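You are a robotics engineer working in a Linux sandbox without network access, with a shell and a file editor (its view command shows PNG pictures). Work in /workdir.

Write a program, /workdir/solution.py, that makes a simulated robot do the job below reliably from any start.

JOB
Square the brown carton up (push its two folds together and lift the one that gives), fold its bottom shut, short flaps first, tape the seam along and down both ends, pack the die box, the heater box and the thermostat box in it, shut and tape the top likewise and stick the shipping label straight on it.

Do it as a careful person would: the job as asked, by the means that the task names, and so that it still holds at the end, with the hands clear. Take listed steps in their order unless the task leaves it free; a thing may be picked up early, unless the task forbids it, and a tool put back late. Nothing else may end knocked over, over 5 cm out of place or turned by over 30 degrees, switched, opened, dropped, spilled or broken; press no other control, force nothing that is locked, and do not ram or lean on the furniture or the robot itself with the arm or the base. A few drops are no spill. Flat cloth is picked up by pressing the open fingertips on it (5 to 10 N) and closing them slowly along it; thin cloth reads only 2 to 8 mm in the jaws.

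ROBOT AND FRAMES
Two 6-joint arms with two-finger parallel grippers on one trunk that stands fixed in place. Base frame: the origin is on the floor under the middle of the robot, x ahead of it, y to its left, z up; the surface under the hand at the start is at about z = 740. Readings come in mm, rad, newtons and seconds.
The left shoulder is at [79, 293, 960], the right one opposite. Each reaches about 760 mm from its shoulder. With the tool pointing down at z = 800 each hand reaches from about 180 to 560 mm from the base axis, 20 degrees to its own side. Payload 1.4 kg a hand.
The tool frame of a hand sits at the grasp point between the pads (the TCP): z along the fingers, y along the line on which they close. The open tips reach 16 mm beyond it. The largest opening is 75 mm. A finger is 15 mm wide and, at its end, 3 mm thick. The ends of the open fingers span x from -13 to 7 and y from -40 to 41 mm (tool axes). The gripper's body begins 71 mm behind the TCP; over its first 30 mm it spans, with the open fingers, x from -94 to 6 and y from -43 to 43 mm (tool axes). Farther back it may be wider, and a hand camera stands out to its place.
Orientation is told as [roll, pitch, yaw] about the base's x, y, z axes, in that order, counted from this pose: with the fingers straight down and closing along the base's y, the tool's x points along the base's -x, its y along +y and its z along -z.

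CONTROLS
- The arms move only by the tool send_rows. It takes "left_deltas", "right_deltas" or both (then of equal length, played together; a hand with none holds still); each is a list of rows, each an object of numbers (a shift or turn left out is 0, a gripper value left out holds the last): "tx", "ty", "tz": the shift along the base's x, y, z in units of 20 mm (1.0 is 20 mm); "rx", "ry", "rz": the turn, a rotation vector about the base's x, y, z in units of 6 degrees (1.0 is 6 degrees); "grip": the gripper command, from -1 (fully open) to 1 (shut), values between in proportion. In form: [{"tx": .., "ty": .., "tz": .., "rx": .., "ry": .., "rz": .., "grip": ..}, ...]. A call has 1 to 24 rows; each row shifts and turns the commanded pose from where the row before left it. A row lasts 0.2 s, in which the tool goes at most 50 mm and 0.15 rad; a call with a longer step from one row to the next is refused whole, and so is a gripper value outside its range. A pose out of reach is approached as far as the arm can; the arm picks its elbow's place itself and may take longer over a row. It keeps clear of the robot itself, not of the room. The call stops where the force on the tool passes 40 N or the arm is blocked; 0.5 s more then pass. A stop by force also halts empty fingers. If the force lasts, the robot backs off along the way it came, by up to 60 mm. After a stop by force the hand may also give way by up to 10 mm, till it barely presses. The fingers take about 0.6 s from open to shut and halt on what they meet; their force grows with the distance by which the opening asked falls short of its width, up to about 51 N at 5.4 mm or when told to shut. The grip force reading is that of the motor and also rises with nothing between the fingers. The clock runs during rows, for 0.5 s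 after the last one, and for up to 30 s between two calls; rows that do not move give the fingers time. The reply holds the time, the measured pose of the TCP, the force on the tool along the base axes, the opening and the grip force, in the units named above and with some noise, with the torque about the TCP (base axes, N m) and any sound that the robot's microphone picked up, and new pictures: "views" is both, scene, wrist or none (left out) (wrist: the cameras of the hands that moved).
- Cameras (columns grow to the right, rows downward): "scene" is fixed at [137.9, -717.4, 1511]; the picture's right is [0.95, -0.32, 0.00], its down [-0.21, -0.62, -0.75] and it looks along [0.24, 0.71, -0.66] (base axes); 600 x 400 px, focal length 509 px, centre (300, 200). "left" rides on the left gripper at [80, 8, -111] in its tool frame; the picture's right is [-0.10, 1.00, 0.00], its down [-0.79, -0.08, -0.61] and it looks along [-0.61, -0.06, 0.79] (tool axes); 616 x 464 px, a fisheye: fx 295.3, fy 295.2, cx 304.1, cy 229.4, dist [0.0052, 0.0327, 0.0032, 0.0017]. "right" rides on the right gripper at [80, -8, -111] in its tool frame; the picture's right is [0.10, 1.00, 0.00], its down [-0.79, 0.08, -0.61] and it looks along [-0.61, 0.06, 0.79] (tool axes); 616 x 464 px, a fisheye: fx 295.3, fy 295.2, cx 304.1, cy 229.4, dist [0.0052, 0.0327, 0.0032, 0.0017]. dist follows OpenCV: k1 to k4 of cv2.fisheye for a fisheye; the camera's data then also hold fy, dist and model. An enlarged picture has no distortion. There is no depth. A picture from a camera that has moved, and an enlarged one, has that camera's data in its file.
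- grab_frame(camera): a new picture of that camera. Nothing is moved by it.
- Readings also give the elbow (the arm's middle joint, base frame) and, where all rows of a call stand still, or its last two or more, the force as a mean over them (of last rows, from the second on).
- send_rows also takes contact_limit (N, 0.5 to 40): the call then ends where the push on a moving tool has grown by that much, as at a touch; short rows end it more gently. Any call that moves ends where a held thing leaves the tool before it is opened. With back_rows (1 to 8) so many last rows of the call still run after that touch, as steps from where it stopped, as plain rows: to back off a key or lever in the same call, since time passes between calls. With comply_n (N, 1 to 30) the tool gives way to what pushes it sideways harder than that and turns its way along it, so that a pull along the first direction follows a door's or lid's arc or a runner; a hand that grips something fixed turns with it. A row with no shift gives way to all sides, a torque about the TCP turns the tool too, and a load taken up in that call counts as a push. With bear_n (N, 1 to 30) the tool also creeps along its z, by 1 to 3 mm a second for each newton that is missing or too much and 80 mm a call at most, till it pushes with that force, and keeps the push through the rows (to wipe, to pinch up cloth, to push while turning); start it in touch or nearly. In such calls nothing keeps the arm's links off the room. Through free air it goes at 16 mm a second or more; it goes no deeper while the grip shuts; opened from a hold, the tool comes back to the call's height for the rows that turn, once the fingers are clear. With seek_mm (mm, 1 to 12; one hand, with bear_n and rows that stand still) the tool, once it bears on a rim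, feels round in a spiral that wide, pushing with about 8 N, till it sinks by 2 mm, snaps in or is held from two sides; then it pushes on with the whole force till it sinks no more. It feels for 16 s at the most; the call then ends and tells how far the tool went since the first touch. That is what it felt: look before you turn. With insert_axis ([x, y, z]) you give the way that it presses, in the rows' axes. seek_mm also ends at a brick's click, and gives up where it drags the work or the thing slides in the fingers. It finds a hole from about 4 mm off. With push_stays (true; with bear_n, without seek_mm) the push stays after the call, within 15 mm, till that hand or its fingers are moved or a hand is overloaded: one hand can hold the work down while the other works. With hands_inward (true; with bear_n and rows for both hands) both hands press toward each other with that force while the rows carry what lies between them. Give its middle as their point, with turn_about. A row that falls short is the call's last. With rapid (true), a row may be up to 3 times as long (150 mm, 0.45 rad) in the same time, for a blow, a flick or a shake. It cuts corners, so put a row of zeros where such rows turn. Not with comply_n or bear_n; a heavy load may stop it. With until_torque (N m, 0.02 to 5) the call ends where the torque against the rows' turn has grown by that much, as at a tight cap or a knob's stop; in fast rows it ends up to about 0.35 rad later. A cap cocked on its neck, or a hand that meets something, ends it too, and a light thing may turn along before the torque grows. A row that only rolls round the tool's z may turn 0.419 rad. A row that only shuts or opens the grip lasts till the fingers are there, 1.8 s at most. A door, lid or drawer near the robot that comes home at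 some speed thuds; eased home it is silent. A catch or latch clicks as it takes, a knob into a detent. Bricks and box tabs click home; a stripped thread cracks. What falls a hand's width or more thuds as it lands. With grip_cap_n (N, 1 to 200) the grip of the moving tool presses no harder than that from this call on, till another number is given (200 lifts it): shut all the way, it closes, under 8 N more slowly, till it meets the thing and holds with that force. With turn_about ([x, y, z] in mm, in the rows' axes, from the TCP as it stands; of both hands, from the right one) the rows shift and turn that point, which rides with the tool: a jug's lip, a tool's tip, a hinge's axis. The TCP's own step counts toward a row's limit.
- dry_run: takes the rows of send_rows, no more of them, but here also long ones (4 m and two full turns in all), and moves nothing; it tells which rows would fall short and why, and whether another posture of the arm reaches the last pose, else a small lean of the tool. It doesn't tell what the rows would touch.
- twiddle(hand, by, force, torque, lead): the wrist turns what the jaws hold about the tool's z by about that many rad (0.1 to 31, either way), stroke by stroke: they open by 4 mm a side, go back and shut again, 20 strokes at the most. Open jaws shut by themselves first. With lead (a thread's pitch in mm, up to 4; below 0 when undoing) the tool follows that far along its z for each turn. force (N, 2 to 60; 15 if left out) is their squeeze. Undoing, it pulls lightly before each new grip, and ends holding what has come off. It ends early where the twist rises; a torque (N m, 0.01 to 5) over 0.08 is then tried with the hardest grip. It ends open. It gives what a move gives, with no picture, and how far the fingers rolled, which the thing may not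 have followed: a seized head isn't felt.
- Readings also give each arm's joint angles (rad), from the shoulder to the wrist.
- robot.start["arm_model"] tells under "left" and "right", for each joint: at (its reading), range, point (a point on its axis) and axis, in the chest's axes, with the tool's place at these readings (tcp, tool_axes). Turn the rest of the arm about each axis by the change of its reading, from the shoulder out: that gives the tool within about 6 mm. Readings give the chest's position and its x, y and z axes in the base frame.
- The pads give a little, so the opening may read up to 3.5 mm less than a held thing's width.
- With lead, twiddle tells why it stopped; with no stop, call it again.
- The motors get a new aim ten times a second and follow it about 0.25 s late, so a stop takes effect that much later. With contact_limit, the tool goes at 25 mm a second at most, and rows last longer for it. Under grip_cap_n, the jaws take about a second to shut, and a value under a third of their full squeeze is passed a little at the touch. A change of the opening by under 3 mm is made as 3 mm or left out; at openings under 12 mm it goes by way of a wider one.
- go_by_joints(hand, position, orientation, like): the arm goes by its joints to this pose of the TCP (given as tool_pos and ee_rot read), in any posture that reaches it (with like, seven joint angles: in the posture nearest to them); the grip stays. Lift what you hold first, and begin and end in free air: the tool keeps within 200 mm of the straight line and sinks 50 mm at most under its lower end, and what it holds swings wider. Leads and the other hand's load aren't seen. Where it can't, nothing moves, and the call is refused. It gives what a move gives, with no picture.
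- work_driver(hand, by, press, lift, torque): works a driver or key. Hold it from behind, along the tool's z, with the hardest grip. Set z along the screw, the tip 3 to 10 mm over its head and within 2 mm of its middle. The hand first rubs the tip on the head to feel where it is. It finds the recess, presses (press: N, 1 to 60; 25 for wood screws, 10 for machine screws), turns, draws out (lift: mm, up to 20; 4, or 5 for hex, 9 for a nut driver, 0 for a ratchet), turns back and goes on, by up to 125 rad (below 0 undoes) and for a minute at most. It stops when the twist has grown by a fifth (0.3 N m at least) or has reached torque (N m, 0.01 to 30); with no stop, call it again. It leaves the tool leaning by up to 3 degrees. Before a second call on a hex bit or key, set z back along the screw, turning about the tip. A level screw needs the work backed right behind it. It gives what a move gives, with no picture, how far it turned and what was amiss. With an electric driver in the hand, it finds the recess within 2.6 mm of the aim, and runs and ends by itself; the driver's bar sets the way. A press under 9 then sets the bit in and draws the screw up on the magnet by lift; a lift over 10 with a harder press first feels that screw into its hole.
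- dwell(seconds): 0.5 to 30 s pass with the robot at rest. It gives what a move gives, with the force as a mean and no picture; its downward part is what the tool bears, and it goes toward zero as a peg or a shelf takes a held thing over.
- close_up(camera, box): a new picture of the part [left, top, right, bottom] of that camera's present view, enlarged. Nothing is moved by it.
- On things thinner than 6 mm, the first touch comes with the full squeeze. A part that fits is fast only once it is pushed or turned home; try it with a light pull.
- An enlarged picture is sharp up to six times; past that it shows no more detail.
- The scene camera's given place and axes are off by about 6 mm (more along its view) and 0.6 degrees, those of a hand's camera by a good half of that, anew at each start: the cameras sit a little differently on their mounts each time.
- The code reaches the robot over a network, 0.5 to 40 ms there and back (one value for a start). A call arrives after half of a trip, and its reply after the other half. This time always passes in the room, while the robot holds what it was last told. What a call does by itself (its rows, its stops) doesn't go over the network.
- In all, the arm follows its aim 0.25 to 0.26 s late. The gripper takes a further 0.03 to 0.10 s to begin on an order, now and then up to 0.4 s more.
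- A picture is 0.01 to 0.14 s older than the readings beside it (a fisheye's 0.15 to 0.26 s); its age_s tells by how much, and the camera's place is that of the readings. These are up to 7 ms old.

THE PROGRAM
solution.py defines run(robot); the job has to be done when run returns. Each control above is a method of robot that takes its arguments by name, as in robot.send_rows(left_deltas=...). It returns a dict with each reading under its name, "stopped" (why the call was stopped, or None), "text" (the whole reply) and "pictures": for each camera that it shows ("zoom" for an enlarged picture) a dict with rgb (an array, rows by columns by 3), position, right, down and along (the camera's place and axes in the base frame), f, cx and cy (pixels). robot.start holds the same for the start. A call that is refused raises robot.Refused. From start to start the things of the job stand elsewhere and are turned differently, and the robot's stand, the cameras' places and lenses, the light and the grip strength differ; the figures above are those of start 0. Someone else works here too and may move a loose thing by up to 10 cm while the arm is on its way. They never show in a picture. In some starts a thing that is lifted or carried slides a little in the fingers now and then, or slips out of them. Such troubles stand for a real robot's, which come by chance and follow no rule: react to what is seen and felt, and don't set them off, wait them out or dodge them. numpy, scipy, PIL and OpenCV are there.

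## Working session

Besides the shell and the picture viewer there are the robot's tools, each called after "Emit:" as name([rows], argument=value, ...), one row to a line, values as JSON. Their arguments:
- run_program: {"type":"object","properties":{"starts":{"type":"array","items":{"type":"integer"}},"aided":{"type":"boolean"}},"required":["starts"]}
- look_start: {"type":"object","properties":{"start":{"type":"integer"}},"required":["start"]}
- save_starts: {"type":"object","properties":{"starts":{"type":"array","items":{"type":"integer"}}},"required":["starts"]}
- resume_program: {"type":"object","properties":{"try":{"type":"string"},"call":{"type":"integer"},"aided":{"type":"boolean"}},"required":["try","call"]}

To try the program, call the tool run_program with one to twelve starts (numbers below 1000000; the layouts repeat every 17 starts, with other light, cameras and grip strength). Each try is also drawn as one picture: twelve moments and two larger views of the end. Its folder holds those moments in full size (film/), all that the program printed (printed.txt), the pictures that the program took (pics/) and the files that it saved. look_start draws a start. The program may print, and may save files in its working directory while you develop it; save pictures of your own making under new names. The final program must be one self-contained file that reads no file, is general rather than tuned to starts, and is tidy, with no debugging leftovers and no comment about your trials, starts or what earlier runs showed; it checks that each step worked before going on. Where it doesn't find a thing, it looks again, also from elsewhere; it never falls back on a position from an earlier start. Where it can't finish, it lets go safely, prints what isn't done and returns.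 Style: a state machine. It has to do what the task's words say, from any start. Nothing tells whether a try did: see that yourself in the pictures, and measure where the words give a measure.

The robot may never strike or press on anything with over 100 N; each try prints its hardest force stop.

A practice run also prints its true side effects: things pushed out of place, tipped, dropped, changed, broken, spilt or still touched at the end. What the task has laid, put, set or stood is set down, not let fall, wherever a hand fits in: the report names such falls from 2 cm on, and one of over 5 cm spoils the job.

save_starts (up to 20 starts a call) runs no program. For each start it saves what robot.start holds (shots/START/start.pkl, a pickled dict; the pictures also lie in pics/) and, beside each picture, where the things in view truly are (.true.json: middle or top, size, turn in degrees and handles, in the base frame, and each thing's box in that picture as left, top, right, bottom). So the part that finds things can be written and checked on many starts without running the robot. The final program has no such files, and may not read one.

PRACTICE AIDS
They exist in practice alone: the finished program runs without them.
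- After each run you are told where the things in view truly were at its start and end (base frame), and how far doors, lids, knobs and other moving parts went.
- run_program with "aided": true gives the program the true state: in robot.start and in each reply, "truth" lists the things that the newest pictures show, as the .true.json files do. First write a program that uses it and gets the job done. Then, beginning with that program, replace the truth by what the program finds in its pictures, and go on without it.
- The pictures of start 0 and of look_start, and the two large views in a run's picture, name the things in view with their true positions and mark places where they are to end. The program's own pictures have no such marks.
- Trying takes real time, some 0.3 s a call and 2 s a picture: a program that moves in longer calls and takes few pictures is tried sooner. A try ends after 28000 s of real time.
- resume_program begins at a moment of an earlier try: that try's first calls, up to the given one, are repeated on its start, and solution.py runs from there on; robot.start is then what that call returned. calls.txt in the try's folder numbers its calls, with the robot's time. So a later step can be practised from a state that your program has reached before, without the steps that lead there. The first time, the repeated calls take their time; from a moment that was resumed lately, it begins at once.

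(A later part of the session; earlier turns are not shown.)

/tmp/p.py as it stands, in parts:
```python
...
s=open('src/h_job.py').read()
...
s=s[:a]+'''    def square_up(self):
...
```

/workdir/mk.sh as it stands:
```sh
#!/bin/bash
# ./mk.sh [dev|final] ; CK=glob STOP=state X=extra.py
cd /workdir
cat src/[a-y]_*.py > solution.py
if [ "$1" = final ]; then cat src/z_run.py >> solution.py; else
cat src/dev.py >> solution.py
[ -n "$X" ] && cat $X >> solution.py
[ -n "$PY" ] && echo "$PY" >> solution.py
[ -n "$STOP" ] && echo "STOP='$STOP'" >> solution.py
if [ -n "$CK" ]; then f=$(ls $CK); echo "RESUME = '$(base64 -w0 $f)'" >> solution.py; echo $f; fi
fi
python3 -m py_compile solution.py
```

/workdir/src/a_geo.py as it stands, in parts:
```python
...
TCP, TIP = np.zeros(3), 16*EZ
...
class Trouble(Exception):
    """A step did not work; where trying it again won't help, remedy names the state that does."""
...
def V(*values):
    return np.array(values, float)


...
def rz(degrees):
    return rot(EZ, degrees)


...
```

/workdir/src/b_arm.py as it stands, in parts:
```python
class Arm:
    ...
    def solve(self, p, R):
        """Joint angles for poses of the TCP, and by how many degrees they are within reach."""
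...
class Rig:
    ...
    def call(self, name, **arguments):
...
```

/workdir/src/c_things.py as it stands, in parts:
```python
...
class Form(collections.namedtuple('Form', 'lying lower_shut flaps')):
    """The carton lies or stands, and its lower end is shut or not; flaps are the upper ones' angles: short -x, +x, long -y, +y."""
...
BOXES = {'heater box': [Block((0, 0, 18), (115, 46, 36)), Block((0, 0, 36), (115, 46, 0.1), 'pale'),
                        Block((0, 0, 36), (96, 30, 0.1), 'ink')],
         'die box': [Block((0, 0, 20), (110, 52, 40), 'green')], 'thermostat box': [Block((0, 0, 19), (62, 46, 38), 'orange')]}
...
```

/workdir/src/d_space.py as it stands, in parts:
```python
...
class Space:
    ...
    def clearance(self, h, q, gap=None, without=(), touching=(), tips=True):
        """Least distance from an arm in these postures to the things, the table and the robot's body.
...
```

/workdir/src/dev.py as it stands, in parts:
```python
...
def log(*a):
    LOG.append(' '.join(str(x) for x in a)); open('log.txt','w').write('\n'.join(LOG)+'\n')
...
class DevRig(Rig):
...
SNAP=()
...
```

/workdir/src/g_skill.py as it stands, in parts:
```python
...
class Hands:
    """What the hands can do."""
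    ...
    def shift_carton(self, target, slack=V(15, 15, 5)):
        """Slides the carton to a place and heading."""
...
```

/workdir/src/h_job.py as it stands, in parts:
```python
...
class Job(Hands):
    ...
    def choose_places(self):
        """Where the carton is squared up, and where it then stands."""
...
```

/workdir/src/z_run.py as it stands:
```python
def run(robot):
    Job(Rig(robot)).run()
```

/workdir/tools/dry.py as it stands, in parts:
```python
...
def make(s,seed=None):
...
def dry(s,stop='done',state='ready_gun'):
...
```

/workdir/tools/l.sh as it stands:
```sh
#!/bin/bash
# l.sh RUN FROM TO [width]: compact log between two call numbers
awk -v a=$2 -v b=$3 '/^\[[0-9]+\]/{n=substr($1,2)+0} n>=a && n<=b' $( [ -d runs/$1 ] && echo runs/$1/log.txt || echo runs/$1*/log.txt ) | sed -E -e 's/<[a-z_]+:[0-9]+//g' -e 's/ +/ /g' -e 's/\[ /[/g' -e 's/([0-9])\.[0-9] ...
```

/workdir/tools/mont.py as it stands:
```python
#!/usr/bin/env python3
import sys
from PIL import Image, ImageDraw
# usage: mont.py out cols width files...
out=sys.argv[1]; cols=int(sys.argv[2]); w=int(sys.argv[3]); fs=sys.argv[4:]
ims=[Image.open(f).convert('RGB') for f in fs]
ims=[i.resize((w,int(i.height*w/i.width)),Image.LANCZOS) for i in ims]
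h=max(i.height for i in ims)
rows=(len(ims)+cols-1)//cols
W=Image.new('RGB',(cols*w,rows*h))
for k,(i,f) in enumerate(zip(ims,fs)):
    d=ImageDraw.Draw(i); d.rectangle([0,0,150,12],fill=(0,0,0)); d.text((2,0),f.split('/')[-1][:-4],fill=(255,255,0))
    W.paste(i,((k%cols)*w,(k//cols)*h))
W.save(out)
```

```bash
cd /workdir && cat > /tmp/t.py <<'E'
exec(open('tools/dry.py').read().rsplit("if __name__",1)[0])
J=make(0); J.choose_places(); c=J.carton; print(J.bench)
for n in BOXES: del J.space.things[n]
c.form=Form(False,True,Form.SHUT); c.x[:4]=(*J.bench,-45,90)
L=Hands.lean
def lean(self,h,slants,spots,later=(),twists=(0,-25,25)):
    R=L(self,h,slants,spots,later,twists)
    o=[]
    for at,a in list(spots)+list(later):
        RR=rz(a)@R; q,m=self.rig.arm[h].solve(at-RR@TIP,RR); o.append((round(a),int(m),int(self.space.clearance(h,q,gap=0,without=['carton']))))
    print(h,R[:,2].round(2),o); return R
Hands.lean=lean
J.shift_carton(V(*J.bench,-225)); print(J.note)
E
python3 /tmp/t.py
```

```text
[ 385. -125.]
left [ 0.5  0.4 -0.8] [(-45, -2, 0), (-45, -2, 50), (-45, -2, 3), (-64, 28, 3), (-82, 43, 17), (-101, 58, 61), (-119, 58, 57), (-138, 23, 56), (-138, 24, 53), (-138, 6, 94)]
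right [ 0.3 -0.3 -0.9] [(135, 32, 67), (135, 14, 157), (135, 31, 71), (116, 49, 71), (98, 54, 71), (79, 37, 25), (61, 24, 13), (42, 18, 13), (42, 17, 9), (42, 32, 45)]Traceback (most recent call last):
  File "/tmp/t.py", line 13, in <module>
    J.shift_carton(V(*J.bench,-225)); print(J.note)
    ~~~~~~~~~~~~~~^^^^^^^^^^^^^^^^^^
  File "<string>", line 136, in shift_carton
  File "<string>", line 72, in clamp
  File "<string>", line 99, in approach
  File "<string>", line 81, in travel
  File "<string>", line 21, in move
AttributeError: 'FRig' object has no attribute 'worst'
```

Emit:
run_program(starts=[0,1,2,11], aided=true)

```text
start 0: the program ran to its end; ended at 117 s after 74 calls; force stops 0; side effects: none; picture: runs/078_start0/film.png
truly, at the start (base frame, mm): brown carton middle [304.0, -127.0, 742.0], turned -30.0 degrees; die box middle [359.0, 264.0, 760.0], turned -163.0 degrees; brown carton inside top [281.0, -166.0, 813.0], turned -30.0 degrees; heater box middle [245.0, 66.0, 758.0], turned -157.0 degrees; thermostat box middle [384.0, 99.0, 759.0], turned -127.0 degrees; shipping label middle [517.0, 127.0, 815.0], turned -104.0 degrees; brown carton back wall middle [425.0, -198.0, 751.0], turned to 178.0 degrees (shut 90.0, open 0.0); brown carton back bottom flap middle [381.0, -272.0, 751.0], turned to 0.0 degrees (shut 90.0, open 0.0); brown carton front bottom flap middle [260.0, -202.0, 742.0], turned to 0.0 degrees (shut 90.0, open 0.0); brown carton left wall middle [278.0, -112.0, 748.0], turned to 2.0 degrees (shut 90.0, open 0.0); brown carton left bottom flap middle [236.0, -183.0, 748.0], turned to 0.0 degrees (shut 90.0, open 0.0); brown carton back top flap middle [468.0, -124.0, 751.0], turned to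 0.0 degrees (shut 90.0, open 0.0); brown carton front top flap middle [348.0, -53.0, 742.0], turned to 0.0 degrees (shut 90.0, open 0.0); brown carton left top flap middle [320.0, -41.0, 748.0], turned to 0.0 degrees (shut 90.0, open 0.0); label feeder middle [542.0, 121.0, 777.0], turned -104.0 degrees; red tape gun middle [414.0, -441.0, 769.0], turned 30.0 degrees
truly, at the end (base frame, mm): brown carton middle [292.0, -87.0, 742.0], turned -50.0 degrees; die box middle [359.0, 264.0, 760.0], turned -163.0 degrees; brown carton inside top [258.0, -116.0, 813.0], turned -50.0 degrees; heater box middle [245.0, 66.0, 758.0], turned -157.0 degrees; thermostat box middle [384.0, 99.0, 759.0], turned -127.0 degrees; shipping label middle [517.0, 127.0, 815.0], turned -104.0 degrees; brown carton left top flap middle [337.0, -11.0, 748.0], turned to 0.0 degrees (shut 90.0, open 0.0); brown carton left wall middle [273.0, -64.0, 748.0], turned to 2.0 degrees (shut 90.0, open 0.0); brown carton front top flap middle [359.0, -32.0, 742.0], turned to 0.0 degrees (shut 90.0, open 0.0); brown carton left bottom flap middle [210.0, -117.0, 748.0], turned to 0.0 degrees (shut 90.0, open 0.0); brown carton front bottom flap middle [226.0, -142.0, 742.0], turned to 0.1 degrees (shut 90.0, open 0.0); brown carton back top flap middle [448.0, -140.0, 751.0], turned to 0.0 degrees (shut 90.0, open 0.0); brown carton back wall middle [382.0, -195.0, 751.0], turned to 178.0 degrees (shut 90.0, open 0.0); brown carton right top flap middle [464.0, -166.0, 744.0], turned to -0.1 degrees (shut 90.0, open 0.0); brown carton right wall middle [401.0, -218.0, 744.0], turned to 2.0 degrees (shut 90.0, open 0.0); brown carton back bottom flap middle [315.0, -250.0, 750.0], turned to 0.5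 degrees (shut 90.0, open 0.0)
truly, parts that move: brown carton back wall turns from 90 (shut) to 0 (open) degrees: 178 at the start, 175.4 to 178 on the way, 178 at the end; brown carton back bottom flap turns from 90 (shut) to 0 (open) degrees: 0 at the start, 0 to 0.5 on the way, 0.5 at the end; brown carton front bottom flap turns from 90 (shut) to 0 (open) degrees: 0 at the start, 0 to 0.1 on the way, 0.1 at the end; brown carton left wall turns from 90 (shut) to 0 (open) degrees: 2 at the start, 2 to 4.6 on the way, 2 at the end; brown carton left bottom flap turns from 90 (shut) to 0 (open) degrees: 0 at the start, 0 to 0 on the way, 0 at the end; brown carton back top flap turns from 90 (shut) to 0 (open) degrees: 0 at the start, -0.1 to 0.6 on the way, 0 at the end; brown carton front top flap turns from 90 (shut) to 0 (open) degrees: 0 at the start, 0 to 0 on the way, 0 at the end; brown carton left top flap turns from 90 (shut) to 0 (open) degrees: 0 at the start, 0 to 0 on the way, 0 at the end
square up: the left and right hand was stopped: out of reach
square up: the carton isn't between the fingers
square up: no room for the left hand
calls 74 t 116

start 1: the program ran to its end; ended at 1288 s after 827 calls; force stops 0; side effects: none; picture: runs/078_start1/film.png
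truly, at the start (base frame, mm): die box middle [400.0, 52.0, 760.0], turned 10.0 degrees; brown carton inside top [439.0, -148.0, 813.0], turned -108.0 degrees; heater box middle [386.0, 271.0, 758.0], turned 19.0 degrees; thermostat box middle [522.0, 66.0, 759.0], turned 10.0 degrees; shipping label middle [509.0, 266.0, 815.0], turned -96.0 degrees; brown carton left bottom flap middle [412.0, -108.0, 748.0], turned to 0.0 degrees (shut 90.0, open 0.0); brown carton front bottom flap middle [399.0, -135.0, 742.0], turned to 0.0 degrees (shut 90.0, open 0.0); brown carton back bottom flap middle [356.0, -268.0, 751.0], turned to 0.0 degrees (shut 90.0, open 0.0); brown carton left wall middle [491.0, -133.0, 748.0], turned to 2.0 degrees (shut 90.0, open 0.0); brown carton back wall middle [438.0, -295.0, 751.0], turned to 178.0 degrees (shut 90.0, open 0.0); label feeder middle [535.0, 263.0, 777.0], turned -96.0 degrees; brown carton left top flap middle [569.0, -159.0, 748.0], turned to 0.0 degrees (shut 90.0, open 0.0); brown carton front top flap middle [563.0, -189.0, 742.0], turned to 0.0 degrees (shut 90.0, open 0.0); brown carton back top flap middle [520.0, -322.0, 751.0], turned to 0.0 degrees (shut 90.0, open 0.0)
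truly, at the end (base frame, mm): brown carton middle [488.0, -121.0, 792.0], turned -90.0 degrees; brown carton inside top [416.0, -122.0, 748.0], turned -90.0 degrees; shipping label middle [382.0, -127.0, 845.0], turned -180.0 degrees; red tape gun middle [532.0, -512.0, 769.0], turned 7.0 degrees; brown carton right wall middle [417.0, -224.0, 792.0], turned to 89.4 degrees (shut 90.0, open 0.0); brown carton right top flap middle [416.0, -189.0, 839.0], turned to 90.0 degrees (shut 90.0, open 0.0); brown carton front top flap middle [452.0, -122.0, 843.0], turned to 90.3 degrees (shut 90.0, open 0.0); brown carton back top flap middle [380.0, -124.0, 843.0], turned to 90.3 degrees (shut 90.0, open 0.0); brown carton front bottom flap middle [452.0, -122.0, 742.0], turned to 90.0 degrees (shut 90.0, open 0.0); brown carton back wall middle [344.0, -124.0, 792.0], turned to 90.6 degrees (shut 90.0, open 0.0); brown carton back bottom flap middle [380.0, -124.0, 742.0], turned to 90.0 degrees (shut 90.0, open 0.0)
truly, parts that move: brown carton left bottom flap turns from 90 (shut) to 0 (open) degrees: 0 at the start, 0 to 140.2 on the way, 89.7 at the end; brown carton front bottom flap turns from 90 (shut) to 0 (open) degrees: 0 at the start, 0 to 90.4 on the way, 90 at the end; brown carton back bottom flap turns from 90 (shut) to 0 (open) degrees: 0 at the start, 0 to 90.3 on the way, 90 at the end; brown carton left wall turns from 90 (shut) to 0 (open) degrees: 2 at the start, 2 to 135 on the way, 89.4 at the end; brown carton back wall turns from 90 (shut) to 0 (open) degrees: 178 at the start, 45 to 178 on the way, 90.6 at the end; brown carton left top flap turns from 90 (shut) to 0 (open) degrees: 0 at the start, 0 to 138.3 on the way, 90 at the end;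 brown carton front top flap turns from 90 (shut) to 0 (open) degrees: 0 at the start, -1.9 to 90.4 on the way, 90.3 at the end; brown carton back top flap turns from 90 (shut) to 0 (open) degrees: 0 at the start, -1 to 90.4 on the way, 90.3 at the end
square up: the carton isn't between the fingers
square up: the carton isn't between the fingers
calls 827 t 1288

start 2: the program ran to its end; ended at 971 s after 600 calls; force stops 0; side effects: none; picture: runs/078_start2/film.png
truly, at the start (base frame, mm): brown carton middle [430.0, -14.0, 742.0], turned -98.0 degrees; die box middle [592.0, 103.0, 760.0], turned -47.0 degrees; brown carton inside top [386.0, -8.0, 813.0], turned -98.0 degrees; heater box middle [343.0, 170.0, 758.0], turned -16.0 degrees; thermostat box middle [296.0, 374.0, 759.0], turned -28.0 degrees; shipping label middle [463.0, 330.0, 815.0], turned -116.0 degrees; red tape gun middle [392.0, -423.0, 769.0], turned 6.0 degrees; label feeder middle [486.0, 319.0, 777.0], turned -116.0 degrees; brown carton left bottom flap middle [353.0, 26.0, 748.0], turned to 0.0 degrees (shut 90.0, open 0.0); brown carton left wall middle [434.0, 16.0, 748.0], turned to 2.0 degrees (shut 90.0, open 0.0); brown carton front bottom flap middle [345.0, -3.0, 742.0], turned to 0.0 degrees (shut 90.0, open 0.0); brown carton right bottom flap middle [326.0, -172.0, 744.0], turned to -0.0 degrees (shut 90.0, open 0.0); brown carton right wall middle [408.0, -183.0, 744.0], turned to 2.0 degrees (shut 90.0, open 0.0); brown carton back bottom flap middle [327.0, -142.0, 751.0], turned to 0.0 degrees (shut 90.0, open 0.0); brown carton left top flap middle [516.0, 5.0, 748.0], turned to 0.0 degrees (shut 90.0, open 0.0); brown carton back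 wall middle [412.0, -153.0, 751.0], turned to 178.0 degrees (shut 90.0, open 0.0)
truly, at the end (base frame, mm): brown carton middle [353.0, -182.0, 792.0], turned 134.0 degrees; thermostat box middle [439.0, -185.0, 766.0], turned 134.0 degrees; label feeder middle [486.0, 319.0, 777.0], turned -116.0 degrees; brown carton right top flap middle [358.0, -84.0, 839.0], turned to 90.0 degrees (shut 90.0, open 0.0); brown carton right wall middle [333.0, -58.0, 792.0], turned to 89.2 degrees (shut 90.0, open 0.0); brown carton back top flap middle [429.0, -106.0, 843.0], turned to 90.3 degrees (shut 90.0, open 0.0); brown carton back wall middle [455.0, -81.0, 792.0], turned to 90.8 degrees (shut 90.0, open 0.0); brown carton front top flap middle [379.0, -157.0, 843.0], turned to 90.3 degrees (shut 90.0, open 0.0); brown carton left top flap middle [450.0, -179.0, 839.0], turned to 90.0 degrees (shut 90.0, open 0.0); brown carton front bottom flap middle [379.0, -157.0, 742.0], turned to 90.0 degrees (shut 90.0, open 0.0)
truly, parts that move: brown carton left bottom flap turns from 90 (shut) to 0 (open) degrees: 0 at the start, 0 to 140.6 on the way, 89.7 at the end; brown carton left wall turns from 90 (shut) to 0 (open) degrees: 2 at the start, 2 to 135 on the way, 89.2 at the end; brown carton front bottom flap turns from 90 (shut) to 0 (open) degrees: 0 at the start, -0.2 to 90.4 on the way, 90 at the end; brown carton right bottom flap turns from 90 (shut) to 0 (open) degrees: -0 at the start, -0 to 140 on the way, 89.7 at the end; brown carton right wall turns from 90 (shut) to 0 (open) degrees: 2 at the start, 2 to 135 on the way, 89.2 at the end; brown carton back bottom flap turns from 90 (shut) to 0 (open) degrees: 0 at the start, -0.8 to 90.4 on the way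, 90 at the end; brown carton left top flap turns from 90 (shut) to 0 (open) degrees: 0 at the start, 0 to 138.5 on the way, 90 at the end; brown carton back wall turns from 90 (shut) to 0 (open) degrees: 178 at the start, 45 to 178 on the way, 90.8 at the end
pack: the die box has moved
tape end: no room for the left hand
tape end: no room for the left hand
calls 600 t 971

start 11: the program ran to its end; ended at 1386 s after 851 calls; force stops 0; side effects: none; picture: runs/078_start11/film.png
truly, at the start (base frame, mm): die box middle [212.0, 156.0, 760.0], turned -121.0 degrees; brown carton inside top [430.0, -81.0, 813.0], turned 179.0 degrees; heater box middle [341.0, 222.0, 758.0], turned -165.0 degrees; thermostat box middle [443.0, 64.0, 759.0], turned -47.0 degrees; shipping label middle [460.0, 195.0, 815.0], turned -90.0 degrees; brown carton back wall middle [289.0, -122.0, 751.0], turned to 178.0 degrees (shut 90.0, open 0.0); brown carton back bottom flap middle [291.0, -36.0, 751.0], turned to 0.0 degrees (shut 90.0, open 0.0); label feeder middle [486.0, 195.0, 777.0], turned -90.0 degrees; brown carton back top flap middle [287.0, -208.0, 751.0], turned to 0.0 degrees (shut 90.0, open 0.0); brown carton left wall middle [459.0, -126.0, 748.0], turned to 2.0 degrees (shut 90.0, open 0.0); brown carton front bottom flap middle [431.0, -39.0, 742.0], turned to 0.0 degrees (shut 90.0, open 0.0); brown carton front top flap middle [427.0, -212.0, 742.0], turned to 0.0 degrees (shut 90.0, open 0.0); brown carton left bottom flap middle [461.0, -44.0, 748.0], turned to 0.0 degrees (shut 90.0, open 0.0); brown carton left top flap middle [457.0, -209.0, 748.0], turned to 0.0 degrees (shut 90.0, open 0.0); red tape gun middle [364.0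, -466.0, 769.0], turned 10.0 degrees; leaflet middle [729.0, -170.0, 873.0], turned -90.0 degrees
truly, at the end (base frame, mm): brown carton middle [462.0, -121.0, 792.0], turned -89.0 degrees; shipping label middle [369.0, -129.0, 845.0], turned -178.0 degrees; red tape gun middle [374.0, -466.0, 769.0], turned 10.0 degrees; brown carton right wall middle [391.0, -225.0, 792.0], turned to 89.2 degrees (shut 90.0, open 0.0); brown carton right top flap middle [391.0, -189.0, 839.0], turned to 90.0 degrees (shut 90.0, open 0.0); brown carton back wall middle [318.0, -125.0, 792.0], turned to 90.8 degrees (shut 90.0, open 0.0); brown carton back top flap middle [354.0, -124.0, 843.0], turned to 90.3 degrees (shut 90.0, open 0.0); brown carton back bottom flap middle [354.0, -124.0, 742.0], turned to 90.0 degrees (shut 90.0, open 0.0); brown carton front top flap middle [426.0, -122.0, 843.0], turned to 90.2 degrees (shut 90.0, open 0.0); brown carton left top flap middle [389.0, -57.0, 839.0], turned to 90.0 degrees (shut 90.0, open 0.0)
truly, parts that move: brown carton back wall turns from 90 (shut) to 0 (open) degrees: 178 at the start, 45 to 178 on the way, 90.8 at the end; brown carton back bottom flap turns from 90 (shut) to 0 (open) degrees: 0 at the start, -0.1 to 90.4 on the way, 90 at the end; brown carton back top flap turns from 90 (shut) to 0 (open) degrees: 0 at the start, -1.1 to 90.3 on the way, 90.3 at the end; brown carton left wall turns from 90 (shut) to 0 (open) degrees: 2 at the start, 2 to 135 on the way, 89.2 at the end; brown carton front bottom flap turns from 90 (shut) to 0 (open) degrees: 0 at the start, 0 to 90.4 on the way, 90 at the end; brown carton front top flap turns from 90 (shut) to 0 (open) degrees: 0 at the start, -0.7 to 90.4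 on the way, 90.2 at the end; brown carton left bottom flap turns from 90 (shut) to 0 (open) degrees: 0 at the start, 0 to 141.9 on the way, 89.7 at the end; brown carton left top flap turns from 90 (shut) to 0 (open) degrees: 0 at the start, 0 to 138.5 on the way, 90 at the end
tape end: the roller doesn't run along the seam
tape end: the left and right hand was stopped: out of reach
calls 851 t 1386
```

```bash
cd /workdir && tar czf bak/src_078.tgz src && cat > tools/tr.sh <<'E'
#!/bin/bash
# tr.sh NNN : troubles of all starts of a run
for d in runs/$1_start*; do echo "## $d $(tail -1 $d/printed.txt)"; awk '/^===/{s=$2"@"$4} /^\[[0-9]+\]/{n=$1} /^TROUBLE/{print s, n, $0}' $d/log.txt | sed -e "s/'expect:29'//; s/TROUBLE //; s/'//g" | cut -c1-200; done
E
chmod +x tools/tr.sh; tools/tr.sh 078; ls runs/078_start1/film | tail -4
```

```text
## runs/078_start0 calls 74 t 116
square_up@32 [57] the left and right hand was stopped: out of reach [square_up:1693, shift_carton:1306, clamp:1246, go:1237, move:2030, move:363, send:398]
square_up@57 [70] the carton isnt between the fingers [square_up:1693, shift_carton:1306, clamp:1249, check:1241, ]
square_up@70 [74] no room for the left hand [square_up:1693, shift_carton:1306, clamp:1230, lean:1207, ]
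## runs/078_start1 calls 827 t 1288
square_up@64 [76] the carton isnt between the fingers [square_up:1693, shift_carton:1306, clamp:1254, check:1241, ]
square_up@76 [86] the carton isnt between the fingers [square_up:1693, shift_carton:1306, clamp:1254, check:1241, ]
## runs/078_start11 calls 851 t 1386
tape_end@206 [240] the roller doesnt run along the seam [tape_end:1865, ]
tape_end@700 [706] the left and right hand was stopped: out of reach [tape_end:1827, shift_carton:1306, clamp:1244, go:1237, move:2030, move:363, send:398]
## runs/078_start2 calls 600 t 971
pack@349 [371] the die box has moved [pack:1911, move_box:1647, take:1404, grasp:1388, recheck:2064, recheck:1167, ]
tape_end@597 [598] no room for the left hand [tape_end:1827, shift_carton:1306, clamp:1230, lean:1207, ]
tape_end@598 [600] no room for the left hand [tape_end:1827, shift_carton:1306, clamp:1230, lean:1207, ]
08_779s.png
09_919s.png
10_1134s.png
11_1288s.png
```

View /workdir/runs/078_start1/film.png

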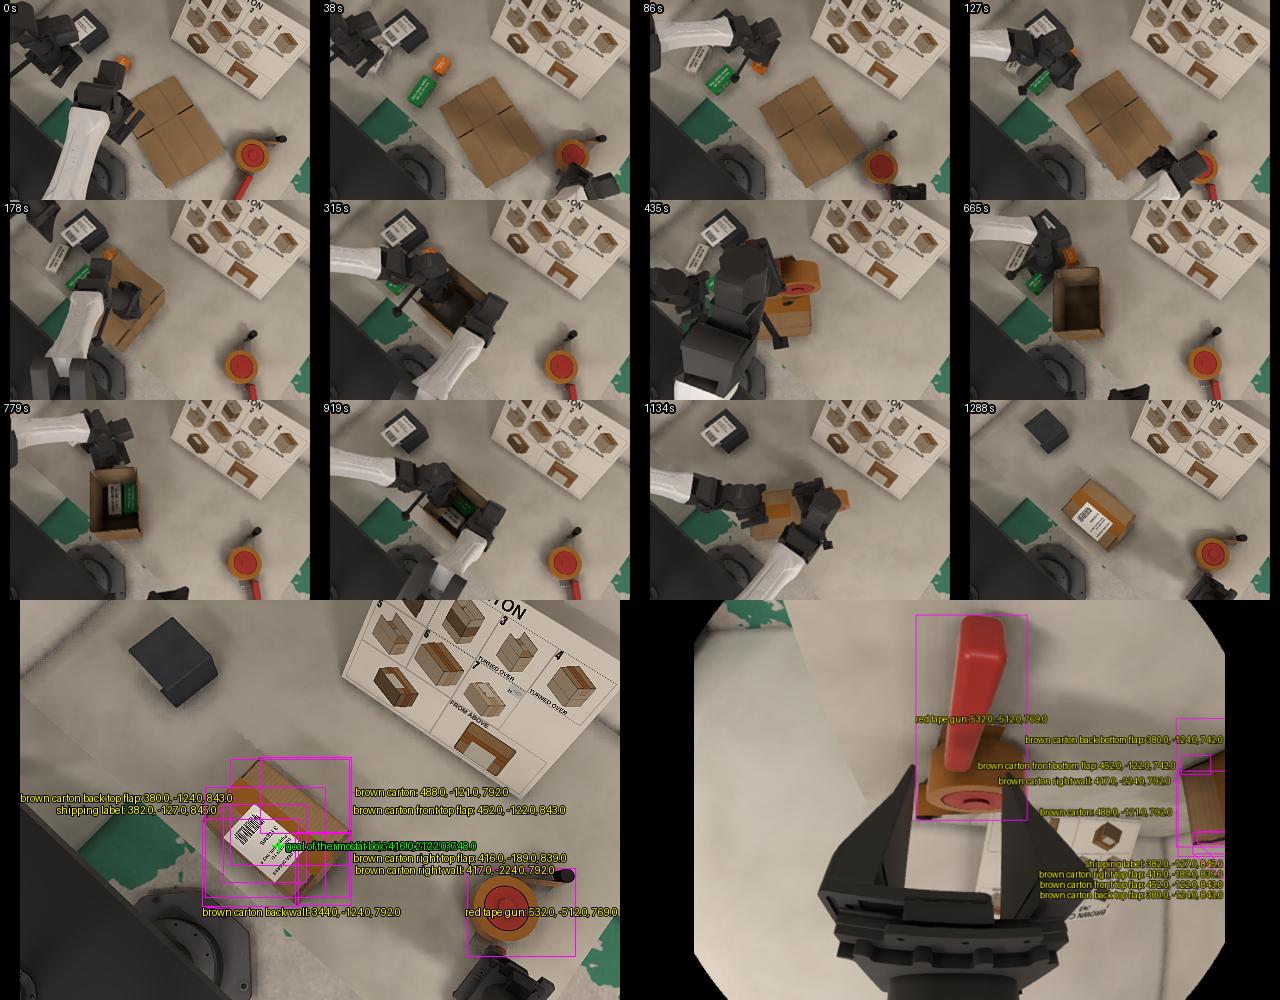

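```bash
cd /workdir; ls runs | head -20 | tr '\n' ' '; ls *.png /tmp/*leaf* 2>/dev/null; ls runs/00[1-6]*/pics/*zoom.png 2>/dev/null | head
```

```text
002_start9 003_start2 004_start10 005_start13 006_start12 007_start12 008_start12 009_start12 010_start10 011_start2 012_start2 013_start2 014_start10 015_start10 016_start10 017_start8 018_start8 019_start8 020_start8 021_start8 runs/002_start9/pics/001_zoom.png
runs/002_start9/pics/002_zoom.png
runs/002_start9/pics/003_zoom.png
runs/002_start9/pics/004_zoom.png
runs/002_start9/pics/005_zoom.png
runs/002_start9/pics/006_zoom.png
runs/003_start2/pics/009_zoom.png
runs/003_start2/pics/013_zoom.png
runs/003_start2/pics/019_zoom.png
runs/004_start10/pics/001_zoom.png
```

```bash
cd /workdir && p=runs/002_start9/pics && python3 tools/mont.py /tmp/m.png 3 420 $p/00[1-6]_zoom.png
```

```text
(no output)
```

View /tmp/m.png

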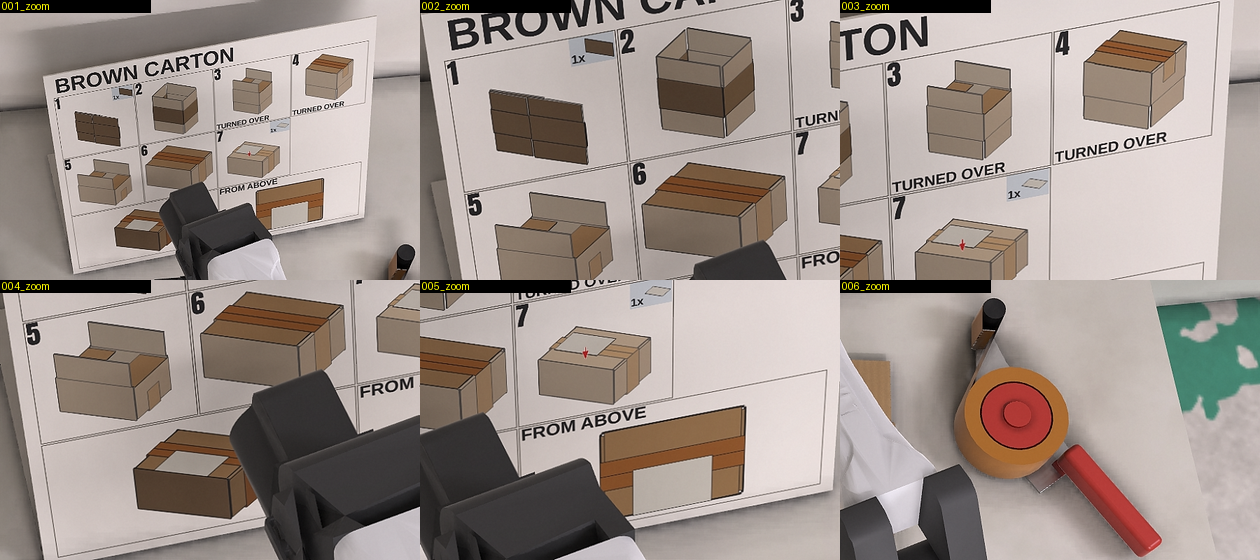

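```bash
cd /workdir && tools/l.sh 078_start0 52 74 170 | grep -v pic#; echo; tools/l.sh 078_start1 69 100 170 | grep -v pic#; echo; tools/l.sh 078_start11 64 76 170 | grep -v pic#;  echo; tools/l.sh 078_start2 36 46 170 | grep -v pic#
```

```text
 RECHECK carton x=[356 -165 -48 2 0 0 0 0] err=[-4 0 0] m0 s0 n296
[55] t90 clamp:1244 | l [240 -31 766] e[3 -3 1] r1 F[-2 0 0] g0
[56] t91 clamp:1244 | l [235 -26 765] e[-1 0 0] r1 F[2 -2 -1] g0
[56] t91 clamp:1244 | l [235 -26 765] e[-1 0 0] r1 F[2 -2 -1] g0 | r [483 -301 765] e[2 -1 0] r1 F[0 0 2] g0
[57] TEXT ["left hand out of reach, approached as far as the arm can: row 4 (row 4: the arm would meet the robot's body; short by 5 mm and 0 rad)"]
[57] t92 clamp:1246 | l [235 -25 744] e[0 0 0] r0 F[1 3 7] g0 | r [479 -300 744] e[0 0 0] r0 F[1 -1 7] g0
TROUBLE the left and right hand was stopped: out of reach ['square_up:1693', 'shift_carton:1306', 'clamp:1246', 'go:1237', 'move:2030', 'move:363', 'send:398']
=== square_up call 57 t92
[58] t94 back_off:1471 | l [228 -9 833] e[-4 0 -8] r1 F[-1 0 -1] g0 | r [477 -319 783] e[-7 4 -27 ] r2 F[-1 0 -2] g0
 REALIGN {'right', 'left'}
[61] t100 make_way:697 | l [371 272 1245] e[-5 0 4] r1 F[1 0 -2] g0 | r [553 -515 1169] e[0 2 0] r0 F[2 0 0] g0
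 LOCATE carton x=[358 -164 -48 2 0 0 0 0] err=?
 LOCATE carton x=[358 -164 -48 2 0 0 0 0] err=?
[64] t105 clamp:1242 | l [232 -22 804] e[0 0 -5] r1 F[1 0 2] g0 | r [484 -305 810] e[0 0 0] r0 F[-2 0 1] g0
 RECHECK carton x=[355 -164 -48 2 0 0 0 0] err=[-6 0 0 ] m0 s0 n335
[68] t107 clamp:1244 | l [236 -27 763] e[0 0 -1] r0 F[0 1 -1] g0
[68] t107 clamp:1244 | l [236 -27 763] e[0 0 -1] r0 F[0 1 -1] g0 | r [481 -300 767] e[0 0 1] r1 F[-1 0 0] g0
[69] t109 clamp:1246 | l [239 -29 751] e[2 -1 17] r1 F[-5 6 21] g0 | r [479 -301 744] e[-1 0 9] r1 F[-3 0 7] g0
[70] t111 clamp:1248 | l [281 -59 770] e[36 -22 13] r11 F[0 0 -2] g0 | r [450 -277 744] e[-22 14 -1] r6 F[1 -4 6] g0
TROUBLE the carton isn't between the fingers ['square_up:1693', 'shift_carton:1306', 'clamp:1249', 'check:1241', 'expect:29']
=== square_up call 70 t111
[71] t114 back_off:1471 | l [285 -16 863] e[-1 0 1] r1 F[0 0 -2] g0 | r [456 -311 835] e[-1 -1 -3] r1 F[0 0 -1] g0
[72] t116 make_way:697 | r [502 -328 1084] e[3 3 2] r1 F[1 0 -1] g0
 LOCATE carton x=[335 -140 -51 2 0 0 0 0] err=[-2 1 0]
 LOCATE carton x=[335 -140 -51 2 0 0 0 0] err=[-2 1 0]
TROUBLE no room for the left hand ['square_up:1693', 'shift_carton:1306', 'clamp:1230', 'lean:1207', 'expect:29']
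=== square_up call 74 t116

 RECHECK carton x=[464 -232 -108 2 0 0 0 0] err=[4 -3 0] m0 s0 n229
[72] t105 clamp:1244 | l [519 -56 768] e[2 -1 3] r1 F[1 -1 1] g0
[73] t106 clamp:1244 | l [517 -55 765] e[0 0 0] r0 F[-2 1 1] g0
[73] t106 clamp:1244 | l [517 -55 765] e[0 0 0] r0 F[-2 1 1] g0 | r [407 -405 766] e[1 -1 1] r1 F[0 -1 2] g0
[74] t107 clamp:1246 | l [518 -56 744] e[1 -1 10] r0 F[-2 3 6] g0 | r [404 -403 742] e[-1 0 8 ] r0 F[-2 -1 9] g0
[75] t109 clamp:1248 | l [505 -71 746] e[-7 -4 0] r1 F[4 6 5] g0 | r [407 -391 743] e[-2 0 -1] r0 F[-1 -6 1] g0
[76] t111 clamp:1253 | l [460 -76 779] e[-7 -50 23] r10 F[3 -3 -1] g0 | r [399 -318 763] e[-6 43 8] r10 F[2 -2 -1] g0
TROUBLE the carton isn't between the fingers ['square_up:1693', 'shift_carton:1306', 'clamp:1254', 'check:1241', 'expect:29']
=== square_up call 76 t111
[77] t114 back_off:1471 | l [422 -37 863] e[0 -4 3] r1 F[3 -2 -1] g0 | r [362 -351 848] e[1 -1 -1] r1 F[0 0 -2] g0
 LOCATE carton x=[450 -197 -104 2 0 0 0 0] err=[0 0 0]
 LOCATE carton x=[450 -197 -104 2 0 0 0 0] err=[1 0 0]
[80] t117 clamp:1242 | l [494 -12 807] e[-1 0 -2] r0 F[-4 2 -1] g0 | r [405 -378 811] e[0 2 1] r0 F[-2 2 0] g0
 RECHECK carton x=[451 -198 -104 2 0 0 0 0] err=[1 -2 0] m1 s0 n251
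[83] t118 clamp:1244 | l [494 -19 767] e[0 0 2 ] r0 F[0 0 1] g0 | r [407 -375 764] e[0 0 -1] r0 F[0 -1 2] g0
[84] t120 clamp:1246 | l [493 -18 743] e[-1 0 9 ] r0 F[-2 3 7] g0 | r [405 -374 741] e[-2 0 6] r0 F[-2 -2 7] g0
[85] t122 clamp:1248 | l [487 -36 745] e[-4 -5 0] r1 F[4 5 2] g0 | r [408 -362 742] e[-2 1 0] r1 F[-2 -7 1] g0
[86] t124 clamp:1253 | l [449 -51 775] e[-6 -46 20] r10 F[3 -2 -2] g0 | r [398 -302 761] e[-7 41 8] r10 F[1 -2 -2] g0
TROUBLE the carton isn't between the fingers ['square_up:1693', 'shift_carton:1306', 'clamp:1254', 'check:1241', 'expect:29']
=== square_up call 86 t124
[87] t127 back_off:1471 | l [421 -10 862] e[-1 -1 0] r1 F[3 -2 0] g0 | r [377 -339 851] e[0 0 0] r1 F[-1 1 -1] g0
 LOCATE carton x=[451 -178 -103 2 0 0 0 0] err=[0 0 0]
 LOCATE carton x=[451 -178 -103 2 0 0 0 0] err=[1 0 0]
[90] t129 clamp:1242 | l [496 6 811] e[2 0 1] r1 F[-5 2 0] g0 | r [409 -364 810] e[0 -1 0] r0 F[-3 1 0] g0
 RECHECK carton x=[451 -180 -103 2 0 0 0 0] err=[0 -2 0] m1 s0 n243
[94] t132 clamp:1244 | l [491 -1 764] e[-1 0 0] r0 F[-1 0 1] g0
[94] t132 clamp:1244 | l [491 -1 764] e[-1 0 0] r0 F[-1 0 1] g0 | r [409 -359 765] e[0 -2 0] r0 F[0 0 2] g0
[95] t133 clamp:1246 | l [492 -1 742] e[0 -1 8] r0 F[-2 1 8] g0 | r [408 -355 741] e[-1 1 6] r0 F[-1 -2 9] g0
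[96] t135 clamp:1248 | l [486 -15 744] e[-3 -3 0] r1 F[6 6 7] g0 | r [407 -341 741] e[-5 4 -1] r1 F[-2 -5 0] g0
[97] t137 clamp:1253 | l [448 4 748] e[-5 -2 -6] r1 F[6 5 -2] g0 | r [413 -328 755] e[6 4 2] r2 F[0 -9 -2] g0
[98] t139 clamp:1253 | l [398 27 753] e[-2 -3 0] r1 F[3 8 -2] g0 | r [405 -306 757] e[5 5 4] r2 F[1 -9 -1] g0
[99] t140 clamp:1253 | l [397 29 744] e[-2 -1 0] r0 F[0 11 3] g0 | r [397 -304 745] e[-2 7 1] r2 F[0 -9 0] g0
[100] t142 clamp:1255 | l [402 43 746] e[1 0 -1 ] r0 F[3 -2 -2] g0 | r [399 -315 747] e[-1 7 1] r1 F[-2 0 1] g0

 RECHECK carton x=[374 -142 227 2 0 0 0 0] err=[1 -3 0] m0 s0 n261
[67] t112 clamp:1244 | r [249 -277 765] e[0 0 0 ] r0 F[0 1 -1] g0
[67] t112 clamp:1244 | l [497 -7 766] e[0 0 0] r0 F[1 0 1] g0 | r [249 -277 765] e[0 0 0 ] r0 F[0 1 -1] g0
[68] t113 clamp:1246 | l [496 -6 742] e[0 0 8] r0 F[1 1 6] g0 | r [243 -275 742] e[-5 1 8 ] r2 F[-3 -8 20] g0
[69] t116 clamp:1248 | l [490 -10 744] e[1 5 0] r1 F[5 8 3] g0 | r [266 -266 749] e[8 1 1] r2 F[-4 -4 2] g0
[70] t117 clamp:1253 | l [448 9 747] e[0 1 -6] r1 F[7 6 -2] g0 | r [306 -301 757] e[4 0 0] r1 F[-6 -6 1] g0
[71] t120 clamp:1253 | l [381 15 752] e[0 -1 -2] r0 F[3 7 -2] g0 | r [382 -323 759] e[2 2 1] r1 F[-4 -8 0] g0
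[72] t121 clamp:1253 | l [381 14 746] e[1 -1 1] r1 F[1 9 2] g0 | r [382 -324 749] e[2 1 2] r0 F[-1 -8 1] g0
[73] t122 clamp:1255 | l [379 26 746] e[0 -1 0] r1 F[2 -2 -2] g0 | r [380 -338 751] e[0 0 1] r1 F[-3 2 1] g0
[74] t124 clamp:1256 | l [382 33 813] e[1 -1 0] r0 F[0 -1 -1] g0 | r [382 -345 816] e[1 -1 0] r1 F[0 0 -1] g0
 LOCATE carton x=[380 -153 270 2 0 0 0 0] err=[-1 -2 0 ]
[76] t126 touch_folds:1717 | l [378 32 808] e[-1 2 -2 ] r1 F[-3 1 1] g0 | r [380 -339 809] e[0 0 0] r1 F[2 -1 -1] g0

 RECHECK carton x=[420 -82 -98 2 0 0 0 0] err=[-1 1 0] m0 s0 n251
[38] t60 clamp:1244 | r [396 -263 764] e[0 0 -1] r0 F[0 -1 -1] g0
[38] t60 clamp:1244 | l [445 101 765] e[0 1 0] r1 F[0 1 2] g0 | r [396 -263 764] e[0 0 -1] r0 F[0 -1 -1] g0
[39] t62 clamp:1246 | l [444 101 742] e[0 1 8] r0 F[-1 2 8] g0 | r [396 -263 743] e[0 0 9] r0 F[-1 -2 11] g0
[40] t64 clamp:1248 | l [442 86 744] e[-1 -1 0] r0 F[-1 7 1] g0 | r [396 -249 745] e[-1 1 -1] r1 F[1 -6 0] g0
[41] t66 clamp:1253 | l [417 71 749] e[-1 0 -5] r1 F[4 8 -2] g0 | r [393 -265 758] e[2 4 2] r1 F[-2 -8 0] g0
[42] t68 clamp:1253 | l [377 46 750] e[-2 0 -3] r1 F[3 8 -2] g0 | r [380 -292 757] e[0 4 0] r1 F[-2 -7 0] g0
[43] t68 clamp:1253 | l [379 46 746] e[-1 0 1] r0 F[0 9 2] g0 | r [383 -293 749] e[2 3 2] r1 F[1 -8 2] g0
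[44] t70 clamp:1255 | l [379 56 746] e[-1 -1 -1] r0 F[2 -1 -2] g0 | r [379 -306 750] e[0 2 0] r1 F[-3 2 1] g0
[45] t71 clamp:1256 | l [381 62 813] e[0 -1 -1] r0 F[0 -2 -2] g0 | r [383 -313 817] e[2 1 0] r1 F[0 1 -1] g0
[46] t74 make_way:697<s | r [340 -312 1121] e[-1 1 10] r2 F[0 -2 1] g0
```

```bash
cd /workdir && ls runs/078_start1/ck_006* && cat > /tmp/x1.py <<'E'
_clamp=Hands.clamp
def clamp2(self,path,half,hover,squeeze,*a):
    global SNAP
    fine=[]
    for (p,c),(q,b) in zip(path[:3],path[1:]): fine+=[(p+s*(q-p),c+s*(b-c)) for s in np.arange(9)/9]
    path=fine+[path[3]]
    mv=DevRig.move
    def move(s,**kw):
        mv(s,**kw)
        if 'left' in kw and 'right' in kw:
            r=s.call('close_up',camera='left',box=[230,200,390,320]); s.call('grab_frame',camera='scene')
            log('   T',{k:(v['centre'][2],v.get('tilt')) for k,v in s.newest.items() if 'wall' in k or k=='brown carton'})
    DevRig.move=move
    try: _clamp(self,path,half,hover,squeeze,*a)
    finally: DevRig.move=mv
    raise Trouble('end')
Hands.clamp=clamp2
E
CK='runs/078_start1/ck_0064_sq*' X=/tmp/x1.py PY="MAXT=1" STOP=stand_up ./mk.sh
```

```text
runs/078_start1/ck_0064_make_room.pkl
runs/078_start1/ck_0064_square_up.pkl
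runs/078_start1/ck_0064_square_up.pkl
```

Emit:
resume_program(try="078_start1", call=64, aided=true)

```text
start 1: the program ran to its end; ended at 114 s after 28 calls; force stops 0; side effects: none; picture: runs/079_start1/film.png
truly, at the start (base frame, mm): die box middle [400.0, 52.0, 760.0], turned 10.0 degrees; brown carton inside top [439.0, -148.0, 813.0], turned -108.0 degrees; heater box middle [386.0, 271.0, 758.0], turned 19.0 degrees; thermostat box middle [522.0, 66.0, 759.0], turned 10.0 degrees; shipping label middle [509.0, 266.0, 815.0], turned -96.0 degrees; brown carton left bottom flap middle [412.0, -108.0, 748.0], turned to 0.0 degrees (shut 90.0, open 0.0); brown carton front bottom flap middle [399.0, -135.0, 742.0], turned to 0.0 degrees (shut 90.0, open 0.0); brown carton back bottom flap middle [356.0, -268.0, 751.0], turned to 0.0 degrees (shut 90.0, open 0.0); brown carton left wall middle [491.0, -133.0, 748.0], turned to 2.0 degrees (shut 90.0, open 0.0); brown carton back wall middle [438.0, -295.0, 751.0], turned to 178.0 degrees (shut 90.0, open 0.0); label feeder middle [535.0, 263.0, 777.0], turned -96.0 degrees; brown carton left top flap middle [569.0, -159.0, 748.0], turned to 0.0 degrees (shut 90.0, open 0.0); brown carton front top flap middle [563.0, -189.0, 742.0], turned to 0.0 degrees (shut 90.0, open 0.0); brown carton back top flap middle [520.0, -322.0, 751.0], turned to 0.0 degrees (shut 90.0, open 0.0)
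truly, at the end (base frame, mm): brown carton middle [484.0, -150.0, 742.0], turned -107.0 degrees; die box middle [383.0, 143.0, 760.0], turned -1.0 degrees; brown carton inside top [441.0, -137.0, 814.0], turned -107.0 degrees; heater box middle [386.0, 271.0, 758.0], turned 19.0 degrees; thermostat box middle [519.0, 118.0, 759.0], turned 59.0 degrees; shipping label middle [509.0, 266.0, 815.0], turned -96.0 degrees; brown carton left wall middle [493.0, -122.0, 748.0], turned to 2.0 degrees (shut 90.0, open 0.0); brown carton right wall middle [434.0, -313.0, 744.0], turned to 2.0 degrees (shut 90.0, open 0.0); brown carton left bottom flap middle [414.0, -97.0, 748.0], turned to 0.0 degrees (shut 90.0, open 0.0); brown carton back wall middle [443.0, -284.0, 751.0], turned to 178.0 degrees (shut 90.0, open 0.0); brown carton right bottom flap middle [356.0, -289.0, 744.0], turned to -0.0 degrees (shut 90.0, open 0.0); brown carton front bottom flap middle [401.0, -125.0, 742.0], turned to -0.0 degrees (shut 90.0, open 0.0); brown carton back bottom flap middle [361.0, -259.0, 751.0], turned to 0.0 degrees (shut 90.0, open 0.0); brown carton left top flap middle [572.0, -146.0, 748.0], turned to 0.0 degrees (shut 90.0, open 0.0); brown carton right top flap middle [513.0, -337.0, 744.0], turned to -0.0 degrees (shut 90.0, open 0.0); brown carton front top flap middle [567.0, -176.0, 742.0], turned to -0.0 degrees (shut 90.0, open 0.0)
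truly, parts that move: brown carton left bottom flap turns from 90 (shut) to 0 (open) degrees: 0 at the start, 0 to 0 on the way, 0 at the end; brown carton front bottom flap turns from 90 (shut) to 0 (open) degrees: 0 at the start, 0 to 0 on the way, -0 at the end; brown carton back bottom flap turns from 90 (shut) to 0 (open) degrees: 0 at the start, 0 to 0 on the way, 0 at the end; brown carton left wall turns from 90 (shut) to 0 (open) degrees: 2 at the start, 2 to 2 on the way, 2 at the end; brown carton back wall turns from 90 (shut) to 0 (open) degrees: 178 at the start, 178 to 178 on the way, 178 at the end; brown carton left top flap turns from 90 (shut) to 0 (open) degrees: 0 at the start, 0 to 0 on the way, 0 at the end; brown carton front top flap turns from 90 (shut) to 0 (open) degrees: 0 at the start, 0 to 0 on the way, -0 at the end; brown carton back top flap turns from 90 (shut) to 0 (open) degrees: 0 at the start, 0 to 0 on the way, 0 at the end
square up: the carton isn't between the fingers
calls 92 t 114
```

```bash
cd /workdir && grep -E "^\[[0-9]+\] t|   T " runs/079_start1/log.txt | tail -12 | sed -E -e 's/<[a-z_]+:[0-9]+//g' -e 's/ +/ /g' | cut -c1-230; p=runs/079_start1/pics; python3 tools/mont.py /tmp/m.png 4 320 $(ls $p/*zoom.png | tail -4)
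```

```text
[75] t106 clamp:1246 | l [517 -56 744] e[ 0.8 -1.4 10.1] r0 F[-2 3 6] g0 | r [ 404 -403 742] e[-1.8 0.4 7.7] r0 F[-2 -0 9] g0
 T {'brown carton': (742.0, 0), 'right wall': (744.0, None), 'left wall': (748.0, None), 'back wall': (751.0, None)}
[78] t108 clamp:1248 | l [508 -72 748] e[-4.8 -5.7 2.9] r1 F[4 6 4] g0 | r [ 406 -391 743] e[-3.5 1.3 -1.2] r0 F[-1 -6 0] g0
 T {'brown carton': (742.0, 0), 'left wall': (748.0, None), 'right wall': (744.0, None), 'back wall': (751.0, None)}
[81] t110 clamp:1253 | l [509 -72 751] e[-4.2 -6.4 1.7] r1 F[ 5 6 -1] g0 | r [ 408 -391 744] e[-1.5 0.6 -3.1] r0 F[-1 -7 -3] g0
 T {'brown carton': (742.0, 0), 'left wall': (748.0, None), 'right wall': (745.0, None), 'back wall': (751.0, None)}
[84] t111 clamp:1253 | l [507 -72 751] e[-5.6 -6.2 -1.6] r1 F[ 2 7 -1] g0 | r [ 411 -393 751] e[ 1 -0.6 0 ] r1 F[-2 -6 -2] g0
 T {'brown carton': (744.0, 1), 'left wall': (750.0, None), 'right wall': (750.0, None), 'back wall': (756.0, None)}
[87] t112 clamp:1253 | l [507 -72 751] e[-5.7 -6.4 -4.1] r1 F[ 3 6 -1] g0 | r [ 411 -393 754] e[ 1.8 -0.9 -0 ] r0 F[-2 -8 -1] g0
 T {'brown carton': (745.0, 2), 'left wall': (750.0, None), 'right wall': (753.0, None), 'back wall': (758.0, None)}
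[90] t114 clamp:1253 | l [ 483 -108 773] e[-21.8 -48.9 17.2] r10 F[ 4 -3 -2] g0 | r [ 412 -346 766] e[ 3.4 40.6 11.7] r9 F[ 2 -2 -2] g0
 T {'brown carton': (742.0, 0), 'left wall': (748.0, None), 'right wall': (744.0, None), 'back wall': (751.0, None)}
```

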